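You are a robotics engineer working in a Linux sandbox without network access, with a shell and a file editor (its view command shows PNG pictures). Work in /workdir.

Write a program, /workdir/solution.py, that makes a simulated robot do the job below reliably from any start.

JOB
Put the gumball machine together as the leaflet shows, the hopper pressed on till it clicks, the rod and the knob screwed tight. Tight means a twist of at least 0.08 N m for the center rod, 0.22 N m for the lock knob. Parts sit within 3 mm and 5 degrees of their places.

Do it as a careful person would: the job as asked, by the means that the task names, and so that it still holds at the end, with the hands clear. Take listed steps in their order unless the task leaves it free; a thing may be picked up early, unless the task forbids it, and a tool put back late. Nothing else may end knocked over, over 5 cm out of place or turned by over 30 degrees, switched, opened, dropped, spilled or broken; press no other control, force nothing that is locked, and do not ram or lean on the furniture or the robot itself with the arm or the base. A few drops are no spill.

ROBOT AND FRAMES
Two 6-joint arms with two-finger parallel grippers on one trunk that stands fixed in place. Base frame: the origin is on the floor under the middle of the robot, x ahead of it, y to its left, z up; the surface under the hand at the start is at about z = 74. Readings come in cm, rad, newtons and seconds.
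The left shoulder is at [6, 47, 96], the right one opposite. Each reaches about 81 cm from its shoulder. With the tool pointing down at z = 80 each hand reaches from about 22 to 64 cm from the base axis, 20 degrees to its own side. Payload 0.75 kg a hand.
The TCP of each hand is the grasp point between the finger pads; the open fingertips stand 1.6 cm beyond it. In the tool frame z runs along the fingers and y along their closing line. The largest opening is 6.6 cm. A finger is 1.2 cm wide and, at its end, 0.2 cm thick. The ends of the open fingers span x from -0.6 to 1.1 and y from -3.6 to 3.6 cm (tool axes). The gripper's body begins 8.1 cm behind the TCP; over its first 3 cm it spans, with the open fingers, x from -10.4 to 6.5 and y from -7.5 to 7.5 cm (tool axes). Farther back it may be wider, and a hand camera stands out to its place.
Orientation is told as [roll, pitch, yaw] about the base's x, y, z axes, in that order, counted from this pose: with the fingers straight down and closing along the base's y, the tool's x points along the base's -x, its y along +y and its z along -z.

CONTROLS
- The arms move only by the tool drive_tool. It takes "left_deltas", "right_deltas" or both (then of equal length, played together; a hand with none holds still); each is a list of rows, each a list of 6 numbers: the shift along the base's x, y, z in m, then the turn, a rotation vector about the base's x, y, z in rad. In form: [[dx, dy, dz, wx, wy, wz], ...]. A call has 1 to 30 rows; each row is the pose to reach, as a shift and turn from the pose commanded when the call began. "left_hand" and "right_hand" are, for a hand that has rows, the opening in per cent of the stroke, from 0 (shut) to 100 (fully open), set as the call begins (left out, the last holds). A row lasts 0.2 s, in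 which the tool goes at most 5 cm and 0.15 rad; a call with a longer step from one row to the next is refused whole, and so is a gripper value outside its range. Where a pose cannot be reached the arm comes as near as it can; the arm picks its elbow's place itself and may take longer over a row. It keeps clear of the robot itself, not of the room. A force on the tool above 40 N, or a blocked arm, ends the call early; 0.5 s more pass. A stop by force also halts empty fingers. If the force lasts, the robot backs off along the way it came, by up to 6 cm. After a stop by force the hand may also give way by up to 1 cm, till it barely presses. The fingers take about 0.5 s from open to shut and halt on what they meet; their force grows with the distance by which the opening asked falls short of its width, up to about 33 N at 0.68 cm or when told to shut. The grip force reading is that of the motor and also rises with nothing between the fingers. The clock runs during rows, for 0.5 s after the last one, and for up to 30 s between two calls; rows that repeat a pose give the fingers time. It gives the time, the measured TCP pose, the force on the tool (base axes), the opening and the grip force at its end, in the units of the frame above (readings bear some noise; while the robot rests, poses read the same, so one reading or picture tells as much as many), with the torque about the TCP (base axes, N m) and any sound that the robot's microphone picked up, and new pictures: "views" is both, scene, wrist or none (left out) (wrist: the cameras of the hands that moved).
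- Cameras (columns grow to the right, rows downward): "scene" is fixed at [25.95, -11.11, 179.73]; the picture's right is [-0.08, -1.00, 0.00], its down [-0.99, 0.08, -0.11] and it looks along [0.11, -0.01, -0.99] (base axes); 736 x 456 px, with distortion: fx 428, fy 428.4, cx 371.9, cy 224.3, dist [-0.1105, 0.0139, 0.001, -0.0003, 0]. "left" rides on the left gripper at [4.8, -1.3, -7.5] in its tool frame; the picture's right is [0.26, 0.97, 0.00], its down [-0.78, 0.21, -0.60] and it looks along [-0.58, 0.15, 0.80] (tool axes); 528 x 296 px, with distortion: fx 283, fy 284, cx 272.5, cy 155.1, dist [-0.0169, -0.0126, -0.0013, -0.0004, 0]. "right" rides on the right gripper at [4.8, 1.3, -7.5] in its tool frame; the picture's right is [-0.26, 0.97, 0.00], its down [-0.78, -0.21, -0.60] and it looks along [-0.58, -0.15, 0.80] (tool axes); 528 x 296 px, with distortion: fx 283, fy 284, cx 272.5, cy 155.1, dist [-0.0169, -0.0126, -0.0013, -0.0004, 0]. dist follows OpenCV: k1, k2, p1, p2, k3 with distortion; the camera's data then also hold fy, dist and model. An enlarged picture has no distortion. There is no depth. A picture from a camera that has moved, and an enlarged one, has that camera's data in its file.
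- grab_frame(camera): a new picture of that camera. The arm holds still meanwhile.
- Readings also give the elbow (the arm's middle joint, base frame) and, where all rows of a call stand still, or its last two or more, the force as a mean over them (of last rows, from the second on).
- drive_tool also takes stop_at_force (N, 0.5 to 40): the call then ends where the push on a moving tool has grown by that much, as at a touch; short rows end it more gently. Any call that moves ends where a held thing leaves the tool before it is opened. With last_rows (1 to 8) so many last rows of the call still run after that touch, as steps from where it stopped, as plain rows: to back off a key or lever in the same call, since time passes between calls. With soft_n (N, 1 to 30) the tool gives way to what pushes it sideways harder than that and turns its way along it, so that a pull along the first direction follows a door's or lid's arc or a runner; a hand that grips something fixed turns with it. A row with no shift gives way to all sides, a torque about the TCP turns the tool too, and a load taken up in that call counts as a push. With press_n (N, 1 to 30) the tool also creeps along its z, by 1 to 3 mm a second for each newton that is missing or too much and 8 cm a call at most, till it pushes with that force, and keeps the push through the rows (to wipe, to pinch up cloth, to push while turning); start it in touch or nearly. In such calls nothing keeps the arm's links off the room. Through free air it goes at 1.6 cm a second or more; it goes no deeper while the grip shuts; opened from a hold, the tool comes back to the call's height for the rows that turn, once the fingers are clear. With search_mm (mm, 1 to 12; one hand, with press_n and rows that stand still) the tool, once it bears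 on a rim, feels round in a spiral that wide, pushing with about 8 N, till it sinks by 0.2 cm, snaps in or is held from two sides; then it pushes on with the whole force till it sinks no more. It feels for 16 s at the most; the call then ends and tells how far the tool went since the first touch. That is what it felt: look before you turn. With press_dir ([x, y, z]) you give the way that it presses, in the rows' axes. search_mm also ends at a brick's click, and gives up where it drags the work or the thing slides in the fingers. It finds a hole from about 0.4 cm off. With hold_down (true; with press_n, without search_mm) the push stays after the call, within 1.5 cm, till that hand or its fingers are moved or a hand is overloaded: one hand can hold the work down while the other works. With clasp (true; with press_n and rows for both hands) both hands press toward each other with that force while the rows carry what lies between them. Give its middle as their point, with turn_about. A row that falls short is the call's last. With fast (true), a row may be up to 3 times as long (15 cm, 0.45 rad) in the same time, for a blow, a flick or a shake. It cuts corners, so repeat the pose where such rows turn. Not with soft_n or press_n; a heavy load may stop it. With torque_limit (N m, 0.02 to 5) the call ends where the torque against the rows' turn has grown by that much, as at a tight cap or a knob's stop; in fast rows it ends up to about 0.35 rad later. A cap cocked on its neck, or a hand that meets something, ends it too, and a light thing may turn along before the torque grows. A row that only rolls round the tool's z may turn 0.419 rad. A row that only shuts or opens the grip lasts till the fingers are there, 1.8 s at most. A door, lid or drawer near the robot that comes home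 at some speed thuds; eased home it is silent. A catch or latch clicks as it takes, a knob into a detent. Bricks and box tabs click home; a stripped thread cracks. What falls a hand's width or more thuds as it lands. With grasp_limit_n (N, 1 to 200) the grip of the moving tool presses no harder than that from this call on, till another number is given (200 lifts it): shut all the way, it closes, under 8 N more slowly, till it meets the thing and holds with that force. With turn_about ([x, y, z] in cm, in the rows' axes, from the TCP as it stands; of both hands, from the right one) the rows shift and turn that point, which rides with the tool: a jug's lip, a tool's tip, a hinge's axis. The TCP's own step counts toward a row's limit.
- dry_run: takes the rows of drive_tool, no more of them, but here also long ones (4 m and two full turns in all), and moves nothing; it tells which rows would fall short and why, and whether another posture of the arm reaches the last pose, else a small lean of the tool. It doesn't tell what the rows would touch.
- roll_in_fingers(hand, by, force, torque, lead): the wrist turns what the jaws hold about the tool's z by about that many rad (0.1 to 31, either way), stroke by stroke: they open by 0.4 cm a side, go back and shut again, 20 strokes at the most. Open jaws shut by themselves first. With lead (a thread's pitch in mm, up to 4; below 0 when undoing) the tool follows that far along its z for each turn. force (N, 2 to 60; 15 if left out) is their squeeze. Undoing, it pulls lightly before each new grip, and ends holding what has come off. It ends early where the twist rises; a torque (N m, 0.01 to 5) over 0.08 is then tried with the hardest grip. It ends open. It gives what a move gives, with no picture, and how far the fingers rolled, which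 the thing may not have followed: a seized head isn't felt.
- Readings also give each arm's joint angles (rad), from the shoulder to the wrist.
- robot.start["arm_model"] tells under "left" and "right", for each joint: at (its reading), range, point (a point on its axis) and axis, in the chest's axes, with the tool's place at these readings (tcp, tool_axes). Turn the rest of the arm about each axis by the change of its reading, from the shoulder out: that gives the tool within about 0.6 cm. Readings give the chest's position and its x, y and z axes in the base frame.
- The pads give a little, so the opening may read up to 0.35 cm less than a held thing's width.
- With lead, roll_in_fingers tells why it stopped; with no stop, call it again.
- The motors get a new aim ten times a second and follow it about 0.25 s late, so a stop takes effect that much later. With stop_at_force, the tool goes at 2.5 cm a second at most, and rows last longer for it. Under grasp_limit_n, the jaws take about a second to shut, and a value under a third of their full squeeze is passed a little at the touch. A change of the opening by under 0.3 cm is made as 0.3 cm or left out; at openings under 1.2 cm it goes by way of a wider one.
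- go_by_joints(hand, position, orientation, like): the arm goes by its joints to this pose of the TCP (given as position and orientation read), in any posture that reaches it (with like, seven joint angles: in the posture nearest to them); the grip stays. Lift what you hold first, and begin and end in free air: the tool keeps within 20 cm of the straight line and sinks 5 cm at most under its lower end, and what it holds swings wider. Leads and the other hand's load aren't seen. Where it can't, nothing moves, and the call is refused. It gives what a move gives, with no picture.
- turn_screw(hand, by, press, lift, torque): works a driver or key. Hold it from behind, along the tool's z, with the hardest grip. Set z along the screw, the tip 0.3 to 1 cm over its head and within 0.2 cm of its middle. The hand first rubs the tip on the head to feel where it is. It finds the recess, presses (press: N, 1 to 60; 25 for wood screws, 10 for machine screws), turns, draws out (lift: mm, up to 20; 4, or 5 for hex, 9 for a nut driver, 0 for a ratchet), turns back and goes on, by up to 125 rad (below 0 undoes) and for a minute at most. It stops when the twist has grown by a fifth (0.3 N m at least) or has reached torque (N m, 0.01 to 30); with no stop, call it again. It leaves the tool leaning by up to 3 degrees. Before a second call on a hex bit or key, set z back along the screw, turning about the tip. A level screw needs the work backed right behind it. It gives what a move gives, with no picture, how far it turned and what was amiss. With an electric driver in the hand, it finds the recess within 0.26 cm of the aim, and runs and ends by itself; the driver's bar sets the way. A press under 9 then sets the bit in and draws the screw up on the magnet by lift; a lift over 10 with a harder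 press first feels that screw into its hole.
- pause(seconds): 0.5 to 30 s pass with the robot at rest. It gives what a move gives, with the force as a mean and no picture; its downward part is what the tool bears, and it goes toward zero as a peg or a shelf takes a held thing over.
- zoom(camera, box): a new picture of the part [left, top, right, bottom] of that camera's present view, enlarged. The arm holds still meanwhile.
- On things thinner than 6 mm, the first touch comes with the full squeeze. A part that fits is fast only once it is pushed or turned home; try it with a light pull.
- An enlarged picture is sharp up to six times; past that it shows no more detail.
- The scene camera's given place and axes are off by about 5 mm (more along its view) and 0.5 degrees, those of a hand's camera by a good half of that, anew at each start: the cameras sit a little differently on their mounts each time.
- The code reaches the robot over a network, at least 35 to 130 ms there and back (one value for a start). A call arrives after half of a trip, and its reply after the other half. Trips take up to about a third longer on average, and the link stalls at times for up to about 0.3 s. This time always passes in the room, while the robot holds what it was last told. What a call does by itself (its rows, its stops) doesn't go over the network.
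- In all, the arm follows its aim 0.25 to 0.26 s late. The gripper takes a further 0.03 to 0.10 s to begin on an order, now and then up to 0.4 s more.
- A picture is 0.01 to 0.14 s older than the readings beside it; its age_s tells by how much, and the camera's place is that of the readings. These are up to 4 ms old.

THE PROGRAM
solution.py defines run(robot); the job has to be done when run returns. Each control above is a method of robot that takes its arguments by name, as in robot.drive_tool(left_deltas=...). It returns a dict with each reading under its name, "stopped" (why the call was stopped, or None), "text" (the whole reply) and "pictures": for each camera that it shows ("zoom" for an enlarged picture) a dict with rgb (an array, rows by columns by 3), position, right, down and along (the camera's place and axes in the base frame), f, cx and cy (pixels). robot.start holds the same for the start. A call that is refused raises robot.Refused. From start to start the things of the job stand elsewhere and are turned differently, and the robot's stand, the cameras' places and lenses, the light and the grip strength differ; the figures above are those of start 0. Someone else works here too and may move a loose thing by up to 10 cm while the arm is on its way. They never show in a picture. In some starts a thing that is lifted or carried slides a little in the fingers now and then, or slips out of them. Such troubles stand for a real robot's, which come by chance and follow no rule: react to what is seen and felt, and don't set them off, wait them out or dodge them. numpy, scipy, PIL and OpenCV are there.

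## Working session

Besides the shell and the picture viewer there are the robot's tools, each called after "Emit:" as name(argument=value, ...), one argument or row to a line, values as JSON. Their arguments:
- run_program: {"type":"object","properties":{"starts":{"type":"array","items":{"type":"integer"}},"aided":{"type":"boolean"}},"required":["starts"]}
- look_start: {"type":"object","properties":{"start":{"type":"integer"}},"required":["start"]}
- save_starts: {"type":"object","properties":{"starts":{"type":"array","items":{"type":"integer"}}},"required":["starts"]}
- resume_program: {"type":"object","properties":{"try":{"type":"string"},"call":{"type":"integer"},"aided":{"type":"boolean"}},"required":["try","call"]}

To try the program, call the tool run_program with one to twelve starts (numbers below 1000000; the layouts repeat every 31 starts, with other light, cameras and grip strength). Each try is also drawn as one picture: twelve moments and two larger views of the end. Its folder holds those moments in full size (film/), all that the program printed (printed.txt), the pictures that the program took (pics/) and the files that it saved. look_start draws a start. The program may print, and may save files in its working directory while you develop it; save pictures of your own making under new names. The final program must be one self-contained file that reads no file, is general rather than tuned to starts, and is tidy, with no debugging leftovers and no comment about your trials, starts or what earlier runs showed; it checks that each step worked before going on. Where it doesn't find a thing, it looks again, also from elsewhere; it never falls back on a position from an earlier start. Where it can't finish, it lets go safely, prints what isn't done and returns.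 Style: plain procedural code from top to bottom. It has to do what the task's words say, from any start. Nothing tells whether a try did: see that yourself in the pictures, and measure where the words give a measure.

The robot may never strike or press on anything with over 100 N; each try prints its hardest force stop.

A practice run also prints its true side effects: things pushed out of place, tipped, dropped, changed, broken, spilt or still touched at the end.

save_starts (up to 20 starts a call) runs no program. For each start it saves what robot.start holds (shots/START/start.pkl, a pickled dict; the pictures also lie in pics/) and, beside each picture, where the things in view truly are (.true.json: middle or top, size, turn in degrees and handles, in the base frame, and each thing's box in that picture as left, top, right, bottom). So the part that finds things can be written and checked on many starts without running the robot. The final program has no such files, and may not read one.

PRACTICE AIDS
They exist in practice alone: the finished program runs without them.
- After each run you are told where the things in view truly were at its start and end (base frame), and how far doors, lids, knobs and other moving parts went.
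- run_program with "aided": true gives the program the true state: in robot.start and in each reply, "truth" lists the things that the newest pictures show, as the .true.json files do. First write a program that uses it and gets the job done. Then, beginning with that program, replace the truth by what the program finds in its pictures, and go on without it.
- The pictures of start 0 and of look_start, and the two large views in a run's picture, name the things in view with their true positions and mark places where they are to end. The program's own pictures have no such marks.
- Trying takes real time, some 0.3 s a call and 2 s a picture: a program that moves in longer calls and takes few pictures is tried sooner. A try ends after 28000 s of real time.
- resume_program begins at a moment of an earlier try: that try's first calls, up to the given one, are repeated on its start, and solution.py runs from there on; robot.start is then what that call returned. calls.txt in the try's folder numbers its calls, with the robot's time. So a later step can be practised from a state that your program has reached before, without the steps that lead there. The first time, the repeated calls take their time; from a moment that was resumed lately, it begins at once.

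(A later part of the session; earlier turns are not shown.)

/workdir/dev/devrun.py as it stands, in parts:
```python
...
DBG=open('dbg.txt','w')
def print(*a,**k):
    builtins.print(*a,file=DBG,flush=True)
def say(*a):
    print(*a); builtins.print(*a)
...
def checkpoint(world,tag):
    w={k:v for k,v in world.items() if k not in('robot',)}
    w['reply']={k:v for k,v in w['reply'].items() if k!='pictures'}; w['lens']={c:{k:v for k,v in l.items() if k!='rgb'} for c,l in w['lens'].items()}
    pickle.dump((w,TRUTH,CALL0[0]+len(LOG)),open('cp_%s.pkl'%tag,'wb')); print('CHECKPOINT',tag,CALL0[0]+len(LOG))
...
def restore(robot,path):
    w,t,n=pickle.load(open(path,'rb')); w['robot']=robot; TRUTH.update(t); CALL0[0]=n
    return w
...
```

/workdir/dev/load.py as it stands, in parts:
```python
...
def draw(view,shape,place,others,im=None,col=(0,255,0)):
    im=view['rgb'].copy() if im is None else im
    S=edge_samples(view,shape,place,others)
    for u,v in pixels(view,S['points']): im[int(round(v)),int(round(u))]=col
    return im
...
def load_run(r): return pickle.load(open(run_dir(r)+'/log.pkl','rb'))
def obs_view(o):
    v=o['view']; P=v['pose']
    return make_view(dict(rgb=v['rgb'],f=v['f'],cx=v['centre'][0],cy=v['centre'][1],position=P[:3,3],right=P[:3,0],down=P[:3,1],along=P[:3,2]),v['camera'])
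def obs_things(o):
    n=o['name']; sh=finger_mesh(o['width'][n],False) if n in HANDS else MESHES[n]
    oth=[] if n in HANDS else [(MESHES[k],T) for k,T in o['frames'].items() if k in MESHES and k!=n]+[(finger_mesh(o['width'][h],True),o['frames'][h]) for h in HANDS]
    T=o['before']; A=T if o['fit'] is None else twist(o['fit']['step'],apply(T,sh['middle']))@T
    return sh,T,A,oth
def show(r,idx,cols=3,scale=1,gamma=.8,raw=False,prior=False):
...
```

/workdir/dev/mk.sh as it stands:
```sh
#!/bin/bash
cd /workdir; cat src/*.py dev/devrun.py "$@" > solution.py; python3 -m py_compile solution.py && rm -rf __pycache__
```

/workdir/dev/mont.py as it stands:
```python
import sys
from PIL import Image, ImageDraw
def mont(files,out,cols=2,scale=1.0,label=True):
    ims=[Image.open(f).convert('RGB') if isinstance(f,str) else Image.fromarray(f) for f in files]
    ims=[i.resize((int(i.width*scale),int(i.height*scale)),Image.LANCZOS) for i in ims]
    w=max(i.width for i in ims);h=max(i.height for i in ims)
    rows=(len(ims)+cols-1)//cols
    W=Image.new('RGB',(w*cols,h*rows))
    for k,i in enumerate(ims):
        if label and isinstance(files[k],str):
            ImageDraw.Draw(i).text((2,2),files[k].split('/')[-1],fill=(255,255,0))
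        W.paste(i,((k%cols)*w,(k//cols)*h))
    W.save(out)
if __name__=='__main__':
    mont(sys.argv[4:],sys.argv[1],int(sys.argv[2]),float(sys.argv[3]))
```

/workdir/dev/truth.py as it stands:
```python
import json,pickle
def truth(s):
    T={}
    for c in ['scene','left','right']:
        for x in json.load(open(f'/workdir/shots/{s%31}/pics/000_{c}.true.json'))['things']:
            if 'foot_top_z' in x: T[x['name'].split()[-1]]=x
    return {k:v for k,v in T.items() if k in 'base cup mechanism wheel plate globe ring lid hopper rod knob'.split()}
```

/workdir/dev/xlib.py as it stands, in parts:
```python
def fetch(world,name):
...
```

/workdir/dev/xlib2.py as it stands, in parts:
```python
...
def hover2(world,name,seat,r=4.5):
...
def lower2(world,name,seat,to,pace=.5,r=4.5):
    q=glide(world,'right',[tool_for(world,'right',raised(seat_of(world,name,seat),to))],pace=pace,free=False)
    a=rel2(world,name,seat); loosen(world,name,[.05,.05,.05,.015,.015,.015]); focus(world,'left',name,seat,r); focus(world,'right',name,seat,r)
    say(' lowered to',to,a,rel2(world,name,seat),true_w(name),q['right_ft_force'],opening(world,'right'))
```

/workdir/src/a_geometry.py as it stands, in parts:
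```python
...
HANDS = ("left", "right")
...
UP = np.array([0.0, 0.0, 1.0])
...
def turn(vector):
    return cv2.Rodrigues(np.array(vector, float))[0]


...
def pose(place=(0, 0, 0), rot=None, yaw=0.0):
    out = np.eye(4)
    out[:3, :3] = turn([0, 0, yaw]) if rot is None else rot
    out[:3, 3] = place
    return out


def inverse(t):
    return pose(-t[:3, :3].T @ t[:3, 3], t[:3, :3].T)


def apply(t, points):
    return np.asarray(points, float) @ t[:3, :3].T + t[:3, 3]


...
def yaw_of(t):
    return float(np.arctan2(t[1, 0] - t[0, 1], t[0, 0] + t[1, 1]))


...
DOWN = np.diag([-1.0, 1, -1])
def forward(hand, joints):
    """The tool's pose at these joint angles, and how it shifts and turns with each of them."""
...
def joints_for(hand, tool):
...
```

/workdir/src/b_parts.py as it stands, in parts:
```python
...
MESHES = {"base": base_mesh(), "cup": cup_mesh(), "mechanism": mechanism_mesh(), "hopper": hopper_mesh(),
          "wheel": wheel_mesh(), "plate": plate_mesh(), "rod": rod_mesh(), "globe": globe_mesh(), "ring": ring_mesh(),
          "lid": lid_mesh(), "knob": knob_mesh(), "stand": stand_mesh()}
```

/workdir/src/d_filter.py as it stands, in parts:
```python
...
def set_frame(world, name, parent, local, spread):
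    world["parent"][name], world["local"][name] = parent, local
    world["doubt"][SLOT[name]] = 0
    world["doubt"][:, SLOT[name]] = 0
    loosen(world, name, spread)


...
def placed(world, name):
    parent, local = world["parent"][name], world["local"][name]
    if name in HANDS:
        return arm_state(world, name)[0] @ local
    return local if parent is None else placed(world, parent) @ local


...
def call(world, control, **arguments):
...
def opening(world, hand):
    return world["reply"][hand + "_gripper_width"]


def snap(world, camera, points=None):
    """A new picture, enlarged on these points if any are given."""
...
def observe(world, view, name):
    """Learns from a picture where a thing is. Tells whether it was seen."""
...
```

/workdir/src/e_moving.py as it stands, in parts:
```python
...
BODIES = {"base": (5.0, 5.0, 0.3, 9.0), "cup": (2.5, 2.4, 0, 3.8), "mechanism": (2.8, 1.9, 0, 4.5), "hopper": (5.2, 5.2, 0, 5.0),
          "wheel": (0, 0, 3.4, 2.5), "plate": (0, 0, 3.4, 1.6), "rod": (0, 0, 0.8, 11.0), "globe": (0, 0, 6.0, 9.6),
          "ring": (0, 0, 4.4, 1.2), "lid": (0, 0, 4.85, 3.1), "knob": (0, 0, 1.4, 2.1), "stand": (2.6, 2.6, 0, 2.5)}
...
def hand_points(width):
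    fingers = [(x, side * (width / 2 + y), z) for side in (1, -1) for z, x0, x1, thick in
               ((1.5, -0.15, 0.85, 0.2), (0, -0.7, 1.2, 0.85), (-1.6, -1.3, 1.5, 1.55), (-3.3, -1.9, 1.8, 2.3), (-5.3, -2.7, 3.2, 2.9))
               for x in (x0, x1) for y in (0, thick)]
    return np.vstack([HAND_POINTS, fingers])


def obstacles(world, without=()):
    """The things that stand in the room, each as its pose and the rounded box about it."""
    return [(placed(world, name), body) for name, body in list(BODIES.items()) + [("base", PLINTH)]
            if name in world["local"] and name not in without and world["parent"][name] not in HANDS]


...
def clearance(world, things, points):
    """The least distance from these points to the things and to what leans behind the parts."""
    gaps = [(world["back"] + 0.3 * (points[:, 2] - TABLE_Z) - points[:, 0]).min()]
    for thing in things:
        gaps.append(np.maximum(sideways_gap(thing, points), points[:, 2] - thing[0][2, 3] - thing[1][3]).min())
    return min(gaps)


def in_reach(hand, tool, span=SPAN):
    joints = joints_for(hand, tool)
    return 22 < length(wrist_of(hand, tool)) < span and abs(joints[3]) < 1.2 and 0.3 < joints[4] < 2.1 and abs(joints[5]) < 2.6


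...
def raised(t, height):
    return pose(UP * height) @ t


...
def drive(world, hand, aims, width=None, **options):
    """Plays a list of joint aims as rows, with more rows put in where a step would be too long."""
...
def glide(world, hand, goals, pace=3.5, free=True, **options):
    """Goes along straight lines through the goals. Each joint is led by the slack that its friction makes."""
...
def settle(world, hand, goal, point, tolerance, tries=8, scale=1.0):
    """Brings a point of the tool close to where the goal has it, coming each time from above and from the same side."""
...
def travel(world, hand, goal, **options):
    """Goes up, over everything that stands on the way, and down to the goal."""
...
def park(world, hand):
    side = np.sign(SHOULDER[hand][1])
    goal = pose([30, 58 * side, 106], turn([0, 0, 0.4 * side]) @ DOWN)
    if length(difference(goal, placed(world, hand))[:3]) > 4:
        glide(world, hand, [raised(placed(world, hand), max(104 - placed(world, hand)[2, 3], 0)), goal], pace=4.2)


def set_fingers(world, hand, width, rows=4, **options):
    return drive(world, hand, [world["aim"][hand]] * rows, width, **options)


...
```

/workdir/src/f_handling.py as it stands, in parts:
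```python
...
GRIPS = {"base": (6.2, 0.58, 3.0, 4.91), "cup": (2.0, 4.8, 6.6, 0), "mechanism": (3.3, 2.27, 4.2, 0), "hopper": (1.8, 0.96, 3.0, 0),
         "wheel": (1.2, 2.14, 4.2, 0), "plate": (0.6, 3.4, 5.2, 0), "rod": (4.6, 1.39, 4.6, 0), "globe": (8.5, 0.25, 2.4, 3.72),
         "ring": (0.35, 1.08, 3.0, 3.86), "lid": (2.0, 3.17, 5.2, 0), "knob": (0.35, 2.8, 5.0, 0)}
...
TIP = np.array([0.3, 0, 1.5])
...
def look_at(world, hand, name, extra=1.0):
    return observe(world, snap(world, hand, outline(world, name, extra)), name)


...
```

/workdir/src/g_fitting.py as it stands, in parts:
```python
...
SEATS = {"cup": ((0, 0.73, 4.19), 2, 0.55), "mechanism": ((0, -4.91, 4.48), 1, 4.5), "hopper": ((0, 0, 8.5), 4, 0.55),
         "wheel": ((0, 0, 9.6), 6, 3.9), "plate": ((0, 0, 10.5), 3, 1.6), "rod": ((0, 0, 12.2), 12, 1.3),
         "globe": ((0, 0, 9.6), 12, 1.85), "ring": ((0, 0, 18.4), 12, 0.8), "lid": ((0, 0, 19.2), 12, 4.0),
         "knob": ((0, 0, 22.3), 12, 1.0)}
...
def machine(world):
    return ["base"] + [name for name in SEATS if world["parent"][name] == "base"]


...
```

```bash
cd /workdir; grep -v obs runs/031_start8/dbg.txt | cut -c1-190
```

```text
off True [-0.4  0.2  0.2 -0.1  0.2 -0. ]
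J6 -0.8999005108298902
0 60 d [ 2.3 -2.1  0.3] F [ 4.9 -1.   4.4] M [0.01, 0.05, 0.06] lag [0.3  0.18 0.46] 1.34 1.34 ([46.8, -16.3, 92.3], 119.0)
1 120 d [ 1.1 -1.6 -0.7] F [ 2.9 -1.   1.1] M [-0.01, 0.02, -0.01] lag [0.17 0.35 0.46] 1.34 1.34 ([46.8, -16.3, 92.3], 59.0)
2 180 d [ 0.8 -1.3 -1.8] F [ 0.3 -1.   1.7] M [0.04, 0.02, 0.07] lag [0.29 0.29 0.27] 1.34 1.34 ([46.8, -16.3, 92.3], -1.0)
3 240 d [ 0.9 -1.8 -1.9] F [ 1.9 -1.   2.4] M [0.02, 0.01, 0.01] lag [0.18 0.33 0.49] 1.34 1.34 ([46.8, -16.3, 92.3], -61.0)
4 300 d [ 0.1 -1.3 -2.6] F [ 0.5 -0.7  1. ] M [0.02, 0.04, 0.03] lag [0.26 0.49 0.56] 1.34 1.34 ([46.8, -16.3, 92.2], -121.0)
5 360 d [ 1.1 -1.4 -2.4] F [ 1.6 -1.3  2.6] M [0.05, 0.02, 0.04] lag [0.34 0.36 0.5 ] 1.34 1.34 ([46.8, -16.2, 92.2], 179.0)
6 420 d [ 0.6 -1.4 -2.6] F [ 1.2 -1.3  3.7] M [0.05, 0.05, 0.01] lag [0.34 0.41 0.28] 1.34 1.34 ([46.8, -16.2, 92.2], 119.0)
7 480 d [ 1.2 -1.5 -3.1] F [ 0.9 -0.6  0.8] M [0.04, 0.02, 0.04] lag [0.47 0.55 0.23] 1.34 1.34 ([46.8, -16.2, 92.2], 59.0)
8 540 d [ 0.6 -1.3 -3.7] F [ 0.6 -1.1  0.4] M [0.04, -0.01, -0.01] lag [0.3  0.41 0.22] 1.34 1.34 ([46.8, -16.2, 92.2], -1.0)
9 600 d [ 0.9 -1.5 -3.3] F [ 0.7 -0.8  2.9] M [0.05, 0.01, 0.02] lag [0.36 0.36 0.18] 1.34 1.34 ([46.8, -16.2, 92.2], -61.0)
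10 660 d [ 1.  -1.6 -3.5] F [ 1.2 -1.3  3.4] M [0.04, 0.02, 0.06] lag [0.36 0.21 0.46] 1.34 1.34 ([46.8, -16.2, 92.1], -121.0)
11 720 d [ 1.3 -1.6 -3.9] F [ 1.4 -0.9  1.1] M [0.0, 0.02, 0.06] lag [0.3  0.29 0.29] 1.34 1.34 ([46.8, -16.2, 92.1], 179.0)
12 780 d [ 1.5 -1.3 -4.6] F [ 1.8 -1.   1.1] M [0.02, 0.03, 0.03] lag [0.26 0.38 0.33] 1.34 1.34 ([46.8, -16.2, 92.1], 119.0)
13 840 d [ 0.9 -1.6 -6.5] F [ 2.2 -1.   0.7] M [0.03, 0.04, 0.01] lag [0.33 0.34 0.33] 1.34 1.34 ([46.8, -16.2, 92.1], 59.0)
14 900 d [ 1.1 -1.3 -4.6] F [ 1.3 -0.7  2.5] M [0.05, 0.02, 0.02] lag [0.41 0.31 0.44] 1.34 1.34 ([46.8, -16.2, 92.1], -1.0)
15 960 d [ 1.3 -1.7 -5.4] F [ 1.4 -0.7  1.9] M [0.03, 0.01, 0.01] lag [0.23 0.28 0.28] 1.34 1.34 ([46.8, -16.2, 92.1], -61.0)
16 1020 d [ 1.  -1.2 -5.2] F [ 1.1 -1.3  2.2] M [0.02, 0.01, 0.01] lag [0.19 0.33 0.43] 1.34 1.34 ([46.8, -16.2, 92.0], -121.0)
17 1080 d [ 1.5 -1.4 -5.7] F [ 2.3 -0.8  1.3] M [0.06, 0.05, 0.04] lag [0.3  0.48 0.34] 1.34 1.34 ([46.8, -16.2, 92.0], 179.0)
18 1140 d [ 1.  -1.5 -6.2] F [ 1.9 -1.   2. ] M [0.07, 0.04, 0.01] lag [0.16 0.28 0.52] 1.34 1.34 ([46.8, -16.2, 92.0], 119.0)
19 1200 d [ 1.2 -1.5 -5.2] F [ 1.4 -0.6  2.5] M [0.02, 0.05, 0.02] lag [0.42 0.29 0.17] 1.34 1.34 ([46.8, -16.2, 92.0], 59.0)
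20 1260 d [ 0.9 -1.4 -6.7] F [ 1.1 -1.   3.3] M [0.07, 0.01, 0.03] lag [0.33 0.31 0.34] 1.34 1.34 ([46.8, -16.2, 92.0], -1.0)
21 1320 d [ 1.  -1.2 -7. ] F [ 2.2 -1.   1.3] M [0.04, 0.04, 0.06] lag [0.47 0.43 0.5 ] 1.34 1.34 ([46.8, -16.2, 92.0], -61.0)
22 1380 d [ 1.1 -1.4 -8.2] F [ 1.3 -0.7  1.4] M [0.03, 0.04, 0.07] lag [0.35 0.43 0.41] 1.34 1.34 ([46.8, -16.2, 91.9], -121.0)
23 1440 d [ 0.3 -1.3 -7.7] F [-0.2 -0.9  4.6] M [0.03, -0.03, 0.04] lag [0.22 0.58 0.29] 1.34 1.34 ([46.8, -16.2, 91.9], 179.0)
24 1500 d [ 0.4 -1.2 -8. ] F [ 1.  -0.9  5.8] M [0.05, 0.02, 0.03] lag [0.17 0.45 0.39] 1.34 1.34 ([46.8, -16.2, 91.9], 119.0)
25 1560 d [ 1.1 -1.2 -6.5] F [ 0.1 -0.8  1.6] M [0.03, 0.04, 0.04] lag [0.24 0.32 0.31] 1.34 1.34 ([46.8, -16.2, 91.9], 59.0)
26 1620 d [ 1.1 -1.3 -7.8] F [-0.2 -1.1  0.8] M [0.01, 0.04, 0.05] lag [0.14 0.35 0.62] 1.34 1.34 ([46.8, -16.2, 91.9], -1.0)
CHECKPOINT f 620
27 1680 d [ 0.9 -1.3 -9.1] F [ 0.6 -1.2  3. ] M [0.02, 0.04, 0.04] lag [0.23 0.33 0.46] 1.34 1.34 ([46.8, -16.2, 91.9], -61.0)
28 1740 d [ 0.6 -1.4 -8.9] F [ 0.1 -1.   2.3] M [0.03, 0.05, 0.0] lag [0.31 0.45 0.59] 1.34 1.34 ([46.8, -16.2, 91.8], -121.0)
29 1780 d [ 1.1 -0.3 -8.5] F [ 1.4 -0.7  4. ] M [0.07, 0.12] lag [0.33 0.52] 1.34 1.34 ([46.8, -16.2, 91.8], -161.0)
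3 0.065 0.31 [3.26, 0.73, 6.15] 1.3 ([46.8, -16.2, 91.8], -164.0) -92.0
6 0.098 0.41 [0.02, -1.29, 0.99] 1.3 ([46.8, -16.2, 91.8], -167.0) -92.0
9 0.107 0.81 [0.18, -1.85, 0.6] 1.3 ([46.8, -16.2, 91.8], -169.0) -92.0
12 0.125 0.61 [2.05, -0.83, 3.31] 1.3 ([46.8, -16.2, 91.8], -172.0) -92.0
15 0.125 0.68 [-1.04, -2.71, 0.05] 1.3 ([46.8, -16.2, 91.8], -175.0) -92.0
18 0.15 0.63 [0.77, -0.59, 2.93] 1.3 ([46.8, -16.2, 91.8], -178.0) -92.0
21 0.16 0.94 [1.42, -0.73, 2.92] 1.3 ([46.8, -16.2, 91.8], 179.0) -92.0
24 0.278 1.37 [3.45, 1.15, 6.23] 1.3 ([46.8, -16.2, 91.8], 178.0) -92.0
27 0.363 1.87 [0.51, -1.93, 0.62] 1.32 ([46.8, -16.2, 91.8], 178.0) -92.0
30 0.308 1.46 [3.72, 0.48, 5.08] 1.36 ([46.8, -16.2, 91.8], 178.0) -92.0
33 0.283 1.36 [-0.64, -2.91, 0.44] 1.39 ([46.8, -16.2, 91.8], 178.0) -92.0
36 0.278 1.46 [3.18, -0.37, 7.57] 1.42 ([46.8, -16.2, 91.8], 178.0) -92.0
39 0.238 1.24 [-1.15, -2.1, -0.24] 1.43 ([46.8, -16.2, 91.8], 178.0) -92.0
42 0.205 0.89 [-0.35, -2.26, 0.04] 1.45 ([46.8, -16.2, 91.8], 178.0) -92.0
45 0.185 0.87 [3.23, -0.57, 6.45] 1.46 ([46.8, -16.2, 91.8], 178.0) -92.0
48 0.128 0.79 [2.33, -0.28, 3.82] 1.46 ([46.8, -16.2, 91.8], 178.0) -92.0
51 0.1 0.64 [2.68, -0.24, 3.42] 1.46 ([46.8, -16.2, 91.8], 178.0) -92.0
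54 0.107 0.43 [2.88, 0.0, 4.36] 1.46 ([46.7, -16.2, 91.8], 178.0) -92.0
57 0.05 0.42 [-0.52, -1.09, 0.24] 1.46 ([46.7, -16.2, 91.8], 178.0) -92.0
60 0.042 0.21 [1.98, -0.54, 2.88] 1.45 ([46.7, -16.2, 91.8], 178.0) -92.0
63 -0.042 0.19 [1.93, -0.63, 3.28] 1.43 ([46.7, -16.2, 91.8], 178.0) -92.0
66 0.0 0.06 [-0.74, -1.9, 1.43] 1.42 ([46.8, -16.2, 91.8], 178.0) -92.0
69 -0.058 0.23 [-0.66, -2.23, 0.7] 1.38 ([46.8, -16.2, 91.8], 178.0) -92.0
72 -0.062 0.11 [-1.14, -3.02, 0.24] 1.34 ([46.8, -16.2, 91.8], 178.0) -92.0
75 -0.16 -0.11 [-1.17, -2.89, 1.37] 1.32 ([46.8, -16.2, 91.8], 178.0) -92.0
78 -0.02 -0.06 [-2.08, -3.75, 1.1] 1.3 ([46.8, -16.2, 91.8], 178.0) -92.0
81 0.173 0.82 [0.35, -2.46, 3.36] 1.28 ([46.8, -16.2, 91.8], 178.0) -92.0
84 0.29 1.23 [-2.14, -3.99, 0.41] 1.3 ([46.8, -16.2, 91.8], 178.0) -92.0
87 0.335 1.44 [2.11, -1.88, 5.5] 1.31 ([46.8, -16.2, 91.8], 178.0) -92.0
90 0.338 1.77 [1.13, -1.82, 4.29] 1.34 ([46.8, -16.2, 91.8], 178.0) -92.0
cpu 2 calls 305
```

```bash
cd /workdir; cp runs/031_start8/cp_f.pkl dev/; cat > src/h_screwing.py <<'E'
# ---------------------------------------------------------------- screwing

# For each screwed part: its number of flats, and the twist (N m, as read) to which it is tightened.
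THREADS = {"rod": (6, 0.2), "knob": (12, 0.33)}
PITCH = 0.1
STROKE = np.pi / 3


def roll(world, angle, wait=0, **options):
    """Turns the right hand about its own axis. It follows the thread down and gives way to what pushes it."""
    first = world["aim"]["right"]
    axes = turn([0, 0, first[0]])
    force = (world["reply"].get("right_mean force") or np.zeros(3)) @ axes
    give = axes @ ((force - np.clip(force, -3, 3)) * [0.012, 0.08, 0.04])
    last = joints_for("right", pose(give - UP * PITCH * max(angle, 0) / (2 * np.pi)) @ forward("right", first)[0])
    return drive(world, "right", [first] * wait + [last + [0, 0, 0, 0, 0, angle]] * 3, **options)


def twist_felt(world, samples):
    return float(np.mean([call(world, "pause", seconds=0.5)["right_moment"][2] for _ in range(samples)]))


def fix_aim(world, hand):
    """Has the robot command exactly the pose that this program takes for the commanded one."""
    aim = forward(hand, world["aim"][hand])[0]
    call(world, "go_by_joints", hand=hand, position=aim[:3, 3].tolist(),
         orientation=Rotation.from_matrix(aim[:3, :3] @ DOWN).as_euler("xyz").tolist())


def straddle(world, name):
    """Sets the open fingers on both sides of a part that stands on its thread, square to two flats."""
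    flats, place = THREADS[name][0], placed(world, name)
    tools = [place @ pose(yaw=2 * np.pi * k / flats) @ pose([0.1, 0, GRIPS[name][0] + TIP[2]], DOWN) for k in range(flats)]
    tool = min(tools, key=lambda tool: abs(joints_for("right", tool)[5] + STROKE / 2))
    grip = inverse(place) @ tool
    glide(world, "right", [raised(tool, 0.3)], pace=1.0)
    for camera in HANDS:
        watch_seat(world, camera, name)
    settle(world, "right", placed(world, name) @ grip, TIP * [0, 0, 1], 0.06, 8, 0.7)
    world["way"]["right"] = np.zeros(6)
    drive(world, "right", [joints_for("right", world["read"]["right"]) + world["bias"]["right"]] * 2)


def screw_down(world, name):
    """Runs a part down its thread in short strokes and tightens it. Tells whether it got tight."""
    width, tight = GRIPS[name][1], THREADS[name][1]
    fix_aim(world, "right")
    straddle(world, name)
    turned, twist_now = 0.0, 0.0
    while turned < 2 * np.pi * 9 and twist_now < tight:
        seated = twist_now > 0.075
        set_fingers(world, "right", 0, 3, grasp_limit_n=200 if seated else 14)
        stroke = 0.0
        while stroke < STROKE - 0.01 and twist_now < tight:
            step = min(STROKE / 15 if seated else STROKE / 3, STROKE - stroke)
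            reply = roll(world, step, **({"grasp_limit_n": 200, "width": 0} if seated else {}))
            stroke += step
            if seated or reply["right_moment"][2] > 0.06 or opening(world, "right") > width + 0.05:
                twist_now = twist_felt(world, 5)
                seated = seated or twist_now > 0.075
            print("   ", round(np.degrees(turned + stroke)), round(twist_now, 3), reply["right_moment"][2], reply["right_mean force"], opening(world, "right"), tr(name))  # DBG
        turned += stroke
        roll(world, -stroke if twist_now < tight else 0, 2, width=width + 1.3)
    return twist_now >= tight


E
cat >> src/g_fitting.py <<'E'
def watch_seat(world, camera, name):
    """Measures a part and those under it in a picture enlarged on the place where they meet."""
    middle = placed(world, name)[:3, 3] + UP * (9 if name == "rod" and camera == "right" else 0)
    radius = max(BODIES[name][:3]) + 1.5
    view = snap(world, camera, middle + np.mgrid[-radius:radius:2j, -radius:radius:2j, -3:3:2j].reshape(3, -1).T * [0.75, 0.75, 1])
    return [other for other in dict.fromkeys([name] + machine(world)[::-1]) if observe(world, view, other)]


E
python3 - <<'E'
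import re
s=open('/workdir/src/g_fitting.py').read()
s=s.replace('''    return ["base"] + [name for name in SEATS if world["parent"][name] == "base"]''','''    return ["base"] + [name for name in SEATS if world["parent"][name] in MESHES]''')
s=s.replace('''+ UP * (9 if name == "rod" and camera == "right" else 0)''','')
s=s.replace('placed(world, name)[:3, 3] \n','placed(world, name)[:3, 3]\n')
open('/workdir/src/g_fitting.py','w').write(s)
E
cat > dev/xlib4.py <<'E'
def tr(n): x=TRUTH[n]; return x['centre'],x['yaw']
E
cat > dev/x13.py <<'E'
def main(robot):
    world=restore(robot,'/workdir/dev/cp_f.pkl'); name='rod'; hand='right'
    set_fingers(world,hand,4.6,3)
    T=world['local'][name]; y=yaw_of(inverse(placed(world,world['parent'][name]))@placed(world,hand)@pose(rot=DOWN))
    set_frame(world,name,world['parent'][name],pose(T[:3,3]-UP*.45,yaw=y),[.02,.02,.04,.003,.003,.05])
    say(screw_down(world,name),tr(name))
    set_fingers(world,hand,6.6,grasp_limit_n=200); glide(world,hand,[raised(placed(world,hand),9)],pace=1.5)
    checkpoint(world,'g')
    for name in ['globe']:
        print('=====',name); seat=fetch(world,name); checkpoint(world,'h'); world['seat']=seat; checkpoint(world,'h')
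        hover2(world,name,seat,6); e=SEATS[name][2]
        for to in (e-.5,.6,0,-.5): lower2(world,name,seat,to,r=6)
        checkpoint(world,'i')
E
dev/mk.sh dev/xlib.py dev/xlib2.py dev/xlib4.py dev/x13.py
```

```text
(no output)
```

Emit:
resume_program(
  try="031_start8",
  call=620,
  aided=true,
)

```text
start 8: the program ran to its end; ended at 1184 s after 95 calls; force stops 0; side effects: gum globe is still touched; picture: runs/032_start8/film.png
truly, at the start (base frame, cm): machine base middle [46.7, -16.3, 78.5], turned -91.0 degrees; coin cup middle [35.6, -6.9, 75.9], turned -178.0 degrees; coin mechanism middle [29.0, 11.3, 76.2], turned -101.0 degrees; candy wheel middle [63.8, -5.4, 75.2], turned -75.0 degrees; brush plate middle [53.9, 8.7, 74.8], turned 17.0 degrees; globe middle [56.4, -44.5, 78.8], turned 139.0 degrees; sealing ring middle [32.3, -23.5, 74.6], turned -44.0 degrees; machine lid middle [39.2, -41.7, 75.5], turned 56.0 degrees; hopper middle [41.8, 9.2, 76.5], turned 164.0 degrees; center rod middle [58.3, -27.5, 79.9], turned 90.0 degrees; lock knob middle [60.7, -13.8, 75.0], turned -14.0 degrees
truly, at the end (base frame, cm): machine base middle [46.8, -16.2, 78.5], turned -92.0 degrees; coin mechanism middle [41.6, -16.2, 80.7], turned -91.0 degrees; candy wheel middle [46.8, -16.3, 84.9], turned -91.0 degrees; brush plate middle [46.6, -16.3, 85.3], turned -92.0 degrees; globe middle [47.4, -15.6, 90.6], turned 118.0 degrees; sealing ring middle [32.3, -23.5, 74.6], turned -44.0 degrees; machine lid middle [39.2, -41.7, 75.5], turned 56.0 degrees; hopper middle [46.8, -16.2, 85.0], turned 89.0 degrees; center rod middle [46.8, -16.2, 91.8], turned 178.0 degrees; lock knob middle [60.7, -13.8, 75.0], turned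 -14.0 degrees; gumball machine leaflet middle [80.5, -12.8, 87.3], turned -88.0 degrees; price flag middle [68.8, 39.0, 78.8], turned -90.0 degrees; green tray middle [51.6, 44.5, 75.4], turned -90.0 degrees
True ([46.8, -16.2, 91.8], 178.0)
 settled True [-0.1 -0.5 21.6  0.3  0.   0.2] [-0.7 -0.6 21.2  0.4  0.2  0. ] TRUE [0.2 0.4] foot 10.8 yaw 119 tilt 10 base [46.8, -16.2] -92.0
 settled False [ 1.1 -0.2 21.3 -0.  -0.2  0. ] [ 1.  -0.4 20.4 -0.  -0.1 -0.2] TRUE [0.3 0.4] foot 10.8 yaw 119 tilt 10 base [46.8, -16.2] -92.0
 lowered to 1.35 [ 2.8 -0.6 16.9  0.  -0.4 -0. ] [ 2.8 -0.4 16.9  0.4  1.3  0.3] TRUE [0.4 0.5] foot 10.3 yaw 120 tilt 11 base [46.8, -16.2] -92.0 [0.8, -1.1, 12.4] 0.43
 lowered to 0.6 [ 4.5 -1.8 17.2  0.4 -1.1 -0.4] [ 4.4 -1.7 17.4  1.1 -0.6 -0.7] TRUE [0.4 0.4] foot 10.2 yaw 119 tilt 13 base [46.8, -16.2] -92.0 [2.2, -1.9, 8.8] 0.43
 lowered to 0 [ 6.3 -1.9 16.8  0.6 -1.5 -0.9] [ 6.4 -1.5 17.1  1.1 -1.1 -0.5] TRUE [0.5 0.5] foot 10.1 yaw 119 tilt 14 base [46.8, -16.2] -92.0 [-1.5, -3.6, 20.7] 0.44
 lowered to -0.5 [ 7.6 -1.3 17.5  1.1 -2.  -0.5] [ 7.7 -0.8 17.   1.2 -2.4 -0.3] TRUE [0.6 0.6] foot 10.0 yaw 118 tilt 15 base [46.8, -16.2] -92.0 [-1.4, -4.2, 22.1] 0.44
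```

```bash
cd /workdir; grep -v obs runs/032_start8/dbg.txt | cut -c1-190
```

```text
    20 0.0 0.01 [1.25, 0.06, -0.34] 1.32 ([46.8, -16.2, 91.9], -20.0)
    40 0.0 0.04 [3.86, 0.93, -0.03] 1.32 ([46.8, -16.2, 91.9], -40.0)
    60 0.0 0.04 [1.33, 0.21, 0.19] 1.32 ([46.8, -16.2, 91.9], -60.0)
    80 0.0 0.03 [1.57, 0.09, 0.01] 1.32 ([46.8, -16.2, 91.8], -80.0)
    100 0.0 0.05 [1.24, -0.05, -0.13] 1.32 ([46.8, -16.2, 91.8], -100.0)
    120 0.0 0.0 [0.96, -0.88, 0.04] 1.32 ([46.8, -16.2, 91.8], -120.0)
    140 0.0 0.05 [1.33, 0.15, -0.27] 1.33 ([46.8, -16.2, 91.8], -141.0)
    160 0.054 0.11 [0.64, -0.81, 0.11] 1.33 ([46.8, -16.2, 91.8], -161.0)
    180 0.12 0.15 [-0.5, -1.16, 0.1] 1.33 ([46.8, -16.2, 91.8], -178.0)
    184 0.126 0.12 [-1.78, -0.92, 0.05] 1.3 ([46.8, -16.2, 91.8], 179.0)
    188 0.294 0.35 [-0.58, -1.06, 0.28] 1.32 ([46.8, -16.2, 91.8], 178.0)
True ([46.8, -16.2, 91.8], 178.0)
CHECKPOINT g 669
===== globe
   pick miss [-0.2 -0.4 -0.2 -0.3  0.2  0.2]
   width 0.54
   TRUE globe [56.6, -44.4, 82.8] 138.0 tilt 11 [76.5, 89.0] | est [ 56.7  -44.81  82.29] 138.4 tilt 1.4
CHECKPOINT h 685
CHECKPOINT h 685
 hover [ -0.3   1.6 154.9   1.   -0.4   0.2] TRUE [0.1 0.6] foot 24.0 yaw 119 tilt 11 base [46.8, -16.2] -92.0
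 settled True [-0.1 -0.5 21.6  0.3  0.   0.2] [-0.7 -0.6 21.2  0.4  0.2  0. ] TRUE [0.2 0.4] foot 10.8 yaw 119 tilt 10 base [46.8, -16.2] -92.0
 settled False [ 1.1 -0.2 21.3 -0.  -0.2  0. ] [ 1.  -0.4 20.4 -0.  -0.1 -0.2] TRUE [0.3 0.4] foot 10.8 yaw 119 tilt 10 base [46.8, -16.2] -92.0
 lowered to 1.35 [ 2.8 -0.6 16.9  0.  -0.4 -0. ] [ 2.8 -0.4 16.9  0.4  1.3  0.3] TRUE [0.4 0.5] foot 10.3 yaw 120 tilt 11 base [46.8, -16.2] -92.0 [0.8, -1.1, 12.4] 0.43
 lowered to 0.6 [ 4.5 -1.8 17.2  0.4 -1.1 -0.4] [ 4.4 -1.7 17.4  1.1 -0.6 -0.7] TRUE [0.4 0.4] foot 10.2 yaw 119 tilt 13 base [46.8, -16.2] -92.0 [2.2, -1.9, 8.8] 0.43
 lowered to 0 [ 6.3 -1.9 16.8  0.6 -1.5 -0.9] [ 6.4 -1.5 17.1  1.1 -1.1 -0.5] TRUE [0.5 0.5] foot 10.1 yaw 119 tilt 14 base [46.8, -16.2] -92.0 [-1.5, -3.6, 20.7] 0.44
 lowered to -0.5 [ 7.6 -1.3 17.5  1.1 -2.  -0.5] [ 7.7 -0.8 17.   1.2 -2.4 -0.3] TRUE [0.6 0.6] foot 10.0 yaw 118 tilt 15 base [46.8, -16.2] -92.0 [-1.4, -4.2, 22.1] 0.44
CHECKPOINT i 715
cpu 8 calls 95
```

```bash
cd /workdir; grep 'obs.*globe' runs/032_start8/dbg.txt | cut -c1-100 | head -12; cat > /tmp/q.py <<'E'
from load import *
O=load_run('032')['obs']; idx=[i for i,o in enumerate(O) if o['name']=='globe']
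show('032',[idx[k] for k in (1,2,3,5,6,7,8,9,10)],3,1.0)
E
dev/py /tmp/q.py
```

```text
   obs14 #52 right globe n498 m0.41 s2 [-0.6 -0.2  0.1  0.1  0.2 -0.2]
   obs15 #53 right globe n519 m0.43 s1 [-0.   0.   0.1  0.   0.1 -0. ]
   obs16 #55 right globe n508 m0.40 s3 [ 0.4  0.7 -0.1  0.1 -0.1  0. ]
   obs17 #59 right globe n412 m0.40 s1 [ 0.1  0.2 -0.1  0.  -0.1 -0.1]
   obs18 #64 right globe n331 m0.24 s4 [ 1.5  1.5  2.6 -0.   0.6 -0. ]
   obs19 #65 right globe n313 m0.26 s0 [ 0.1 -0.   0.1 -0.  -0.1 -0.2]
   obs27 #68 left globe none
   obs28 #69 right globe n363 m0.28 s3 [ 0.7 -0.9 -0.1  0.7  0.4  0. ]
   obs36 #72 left globe n285 m0.24 s1 [-0.4  0.2  0.4  0.1  0.1  0. ]
   obs44 #73 right globe n337 m0.16 s0 [ 0.   0.  -0.  -0.   0.  -0.2]
   obs52 #82 left globe n285 m0.23 s1 [-0.1  0.1 -0.2  0.   0.  -0.1]
   obs60 #83 right globe n336 m0.15 s0 [-0.  0. -0. -0.  0. -0.]
```

View /tmp/a.png

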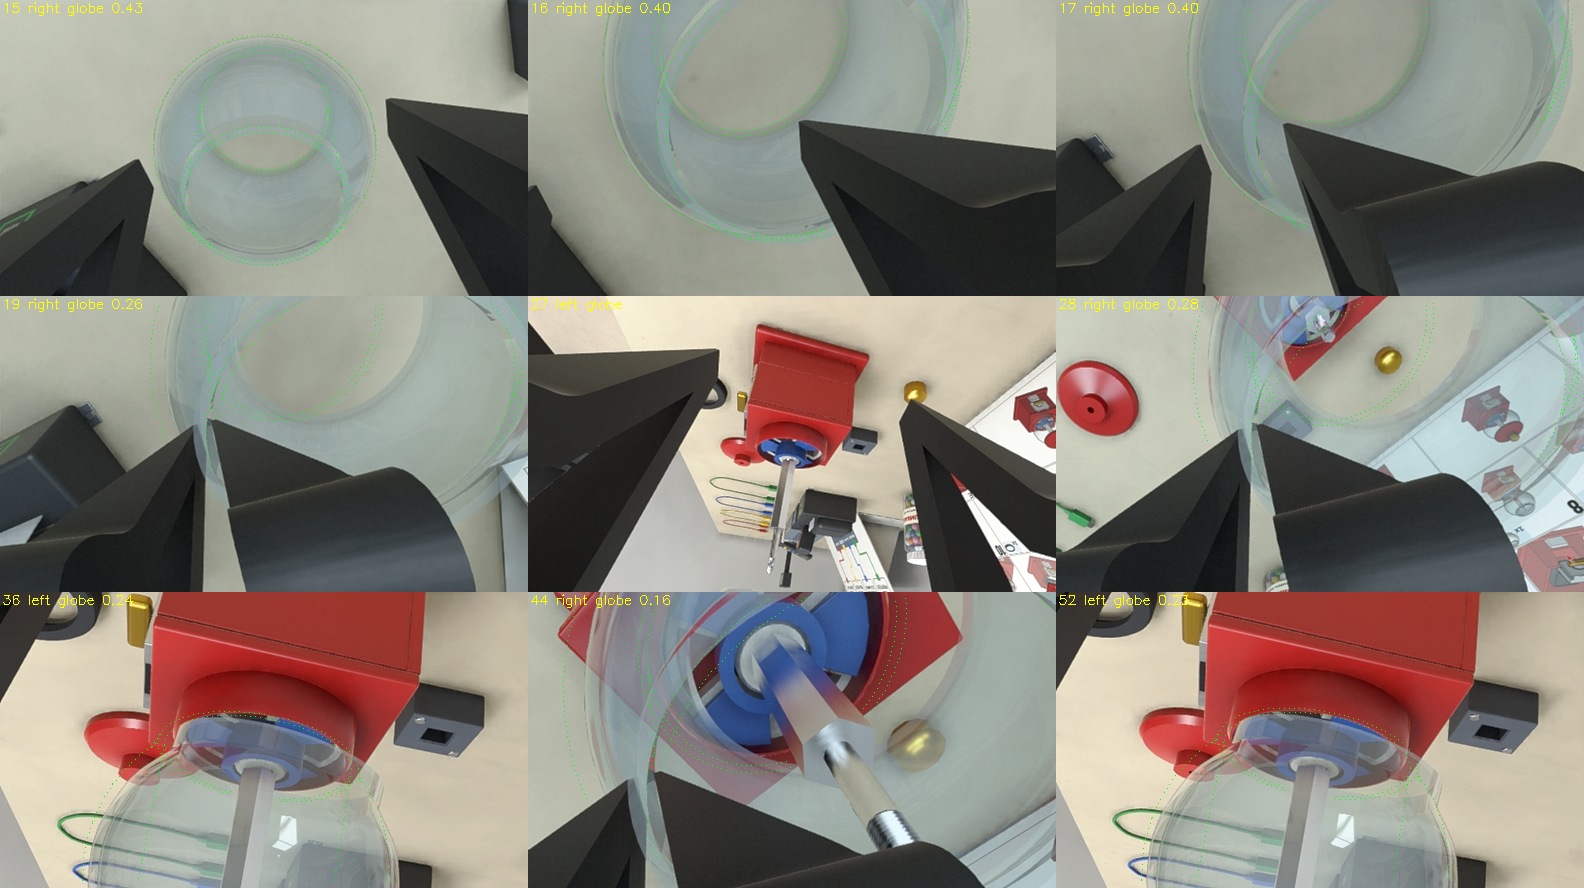

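```bash
cd /workdir; cp runs/032_start8/cp_g.pkl dev/; cat > dev/x14.py <<'E'
def main(robot):
    world=restore(robot,'/workdir/dev/cp_g.pkl'); hand='right'; park(world,'left')
    for name,z in (('globe',9),('ring',0.6),('lid',1.5)):
        c=placed(world,name)[:3,3]+UP*z
        way={'globe':1.2,'ring':-0.3,'lid':1.0}[name]
        rot=turn([0,0,way])@turn([0,-.55,0])@DOWN
        tool=pose(c-rot@(world['mount'][hand][:3,3]+22*np.array([-.62,-.1,.78])),rot)
        say(name,in_reach(hand,tool),clearance(world,obstacles(world),apply(tool,hand_points(6.6))))
        if in_reach(hand,tool) and clearance(world,obstacles(world),apply(tool,hand_points(6.6)))>2:
            travel(world,hand,tool); look_at(world,hand,name,2); look_at(world,hand,name,.3)
E
dev/mk.sh dev/xlib.py dev/xlib2.py dev/xlib4.py dev/x14.py; cat > /tmp/q.py <<'E'
from load import *
w,_,_=pickle.load(open('dev/cp_g.pkl','rb')); hand='right'
for name,z in (('globe',9),('ring',0.6),('lid',1.5)):
  c=placed(w,name)[:3,3]+UP*z
  for way in np.arange(-2,2.1,.4):
    rot=turn([0,0,way])@turn([0,-.55,0])@DOWN
    tool=pose(c-rot@(w['mount'][hand][:3,3]+22*np.array([-.62,-.1,.78])),rot)
    if in_reach(hand,tool): print(name,round(way,1),clearance(w,obstacles(w),apply(tool,hand_points(6.6))).round(1),tool[:3,3])
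E
dev/py /tmp/q.py
```

```text
globe -1.6 2.6 [ 57.81 -31.81  86.68]
globe -1.2 1.8 [ 52.81 -32.32  86.68]
globe -0.8 3.9 [ 48.4  -34.73  86.68]
globe -0.4 5.9 [ 45.28 -38.66  86.68]
globe 0.4 5.9 [ 44.59 -48.49  86.68]
globe 0.8 5.9 [ 47.13 -52.82  86.68]
globe 1.2 5.9 [ 51.15 -55.83  86.68]
globe 1.6 5.9 [ 56.03 -57.03  86.68]
ring -1.2 6.9 [ 28.67 -11.67  78.28]
ring -0.8 7.5 [ 24.26 -14.08  78.28]
ring -0.4 7.5 [ 21.14 -18.02  78.28]
ring -0.0 7.5 [ 19.8  -22.86  78.28]
ring 1.6 0.6 [ 31.89 -36.38  78.28]
ring 2.0 1.4 [ 36.85 -35.59  78.28]
lid -1.6 -2.6 [ 40.47 -29.14  79.18]
lid -1.2 1.5 [ 35.47 -29.65  79.18]
lid -0.8 2.2 [ 31.06 -32.06  79.18]
lid 1.2 7.1 [ 33.81 -53.16  79.18]
lid 1.6 7.1 [ 38.69 -54.36  79.18]
lid 2.0 4.0 [ 43.65 -53.56  79.18]
```

```bash
cd /workdir; sed -i "s/'globe':1.2,'ring':-0.3,'lid':1.0/'globe':-.4,'ring':-0.4,'lid':1.3/" dev/x14.py; dev/mk.sh dev/xlib.py dev/xlib2.py dev/xlib4.py dev/x14.py
```

```text
(no output)
```

Emit:
resume_program(
  try="032_start8",
  call=669,
  aided=true,
)

```text
start 8: the program ran to its end; ended at 1137 s after 12 calls; force stops 0; side effects: none; picture: runs/033_start8/film.png
truly, at the start (base frame, cm): machine base middle [46.7, -16.3, 78.5], turned -91.0 degrees; coin cup middle [35.6, -6.9, 75.9], turned -178.0 degrees; coin mechanism middle [29.0, 11.3, 76.2], turned -101.0 degrees; candy wheel middle [63.8, -5.4, 75.2], turned -75.0 degrees; brush plate middle [53.9, 8.7, 74.8], turned 17.0 degrees; globe middle [56.4, -44.5, 78.8], turned 139.0 degrees; sealing ring middle [32.3, -23.5, 74.6], turned -44.0 degrees; machine lid middle [39.2, -41.7, 75.5], turned 56.0 degrees; hopper middle [41.8, 9.2, 76.5], turned 164.0 degrees; center rod middle [58.3, -27.5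, 79.9], turned 90.0 degrees; lock knob middle [60.7, -13.8, 75.0], turned -14.0 degrees
truly, at the end (base frame, cm): machine base middle [46.8, -16.2, 78.5], turned -92.0 degrees; coin mechanism middle [41.6, -16.2, 80.7], turned -91.0 degrees; candy wheel middle [46.8, -16.3, 84.9], turned -91.0 degrees; brush plate middle [46.6, -16.3, 85.3], turned -92.0 degrees; globe middle [56.4, -44.5, 78.8], turned 139.0 degrees; sealing ring middle [32.3, -23.5, 74.6], turned -44.0 degrees; machine lid middle [39.2, -41.7, 75.5], turned 56.0 degrees; hopper middle [46.8, -16.2, 85.0], turned 89.0 degrees; center rod middle [46.8, -16.2, 91.8], turned 178.0 degrees; lock knob middle [60.7, -13.8, 75.0], turned -14.0 degrees; green plug middle [46.7, -61.3, 74.6], turned -90.0 degrees; green lead middle [36.0, -66.5, 74.3]; green plug middle [46.7, -71.7, 74.6], turned -90.0 degrees; blue plug middle [46.8, -78.3, 74.6], turned -90.0 degrees; green tray middle [51.6, 44.5, 75.4], turned -90.0 degrees
globe True 5.9474964803403125
ring True 7.547496480340312
lid True 7.097496480340309
```

```bash
cd /workdir; cat > /tmp/q.py <<'E'
from load import *
O=load_run('033')['obs']; ims=[]
for i in (1,3,5):
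  for raw in (1,0):
    o=O[i]; v=obs_view(o); sh,T,A,oth=obs_things(o); im=v['rgb'].copy()
    if i==1: im=np.clip((im.astype(float)-110)*2.2,0,255).astype(np.uint8)
    if not raw: draw(v,sh,A,oth,im)
    ims.append(im[::-1,::-1].copy()); print(im.shape)
mont(ims,'/tmp/a.png',2,1.4)
E
dev/py /tmp/q.py
```

```text
(296, 528, 3)
(296, 528, 3)
(296, 528, 3)
(296, 528, 3)
(296, 528, 3)
(296, 528, 3)
```

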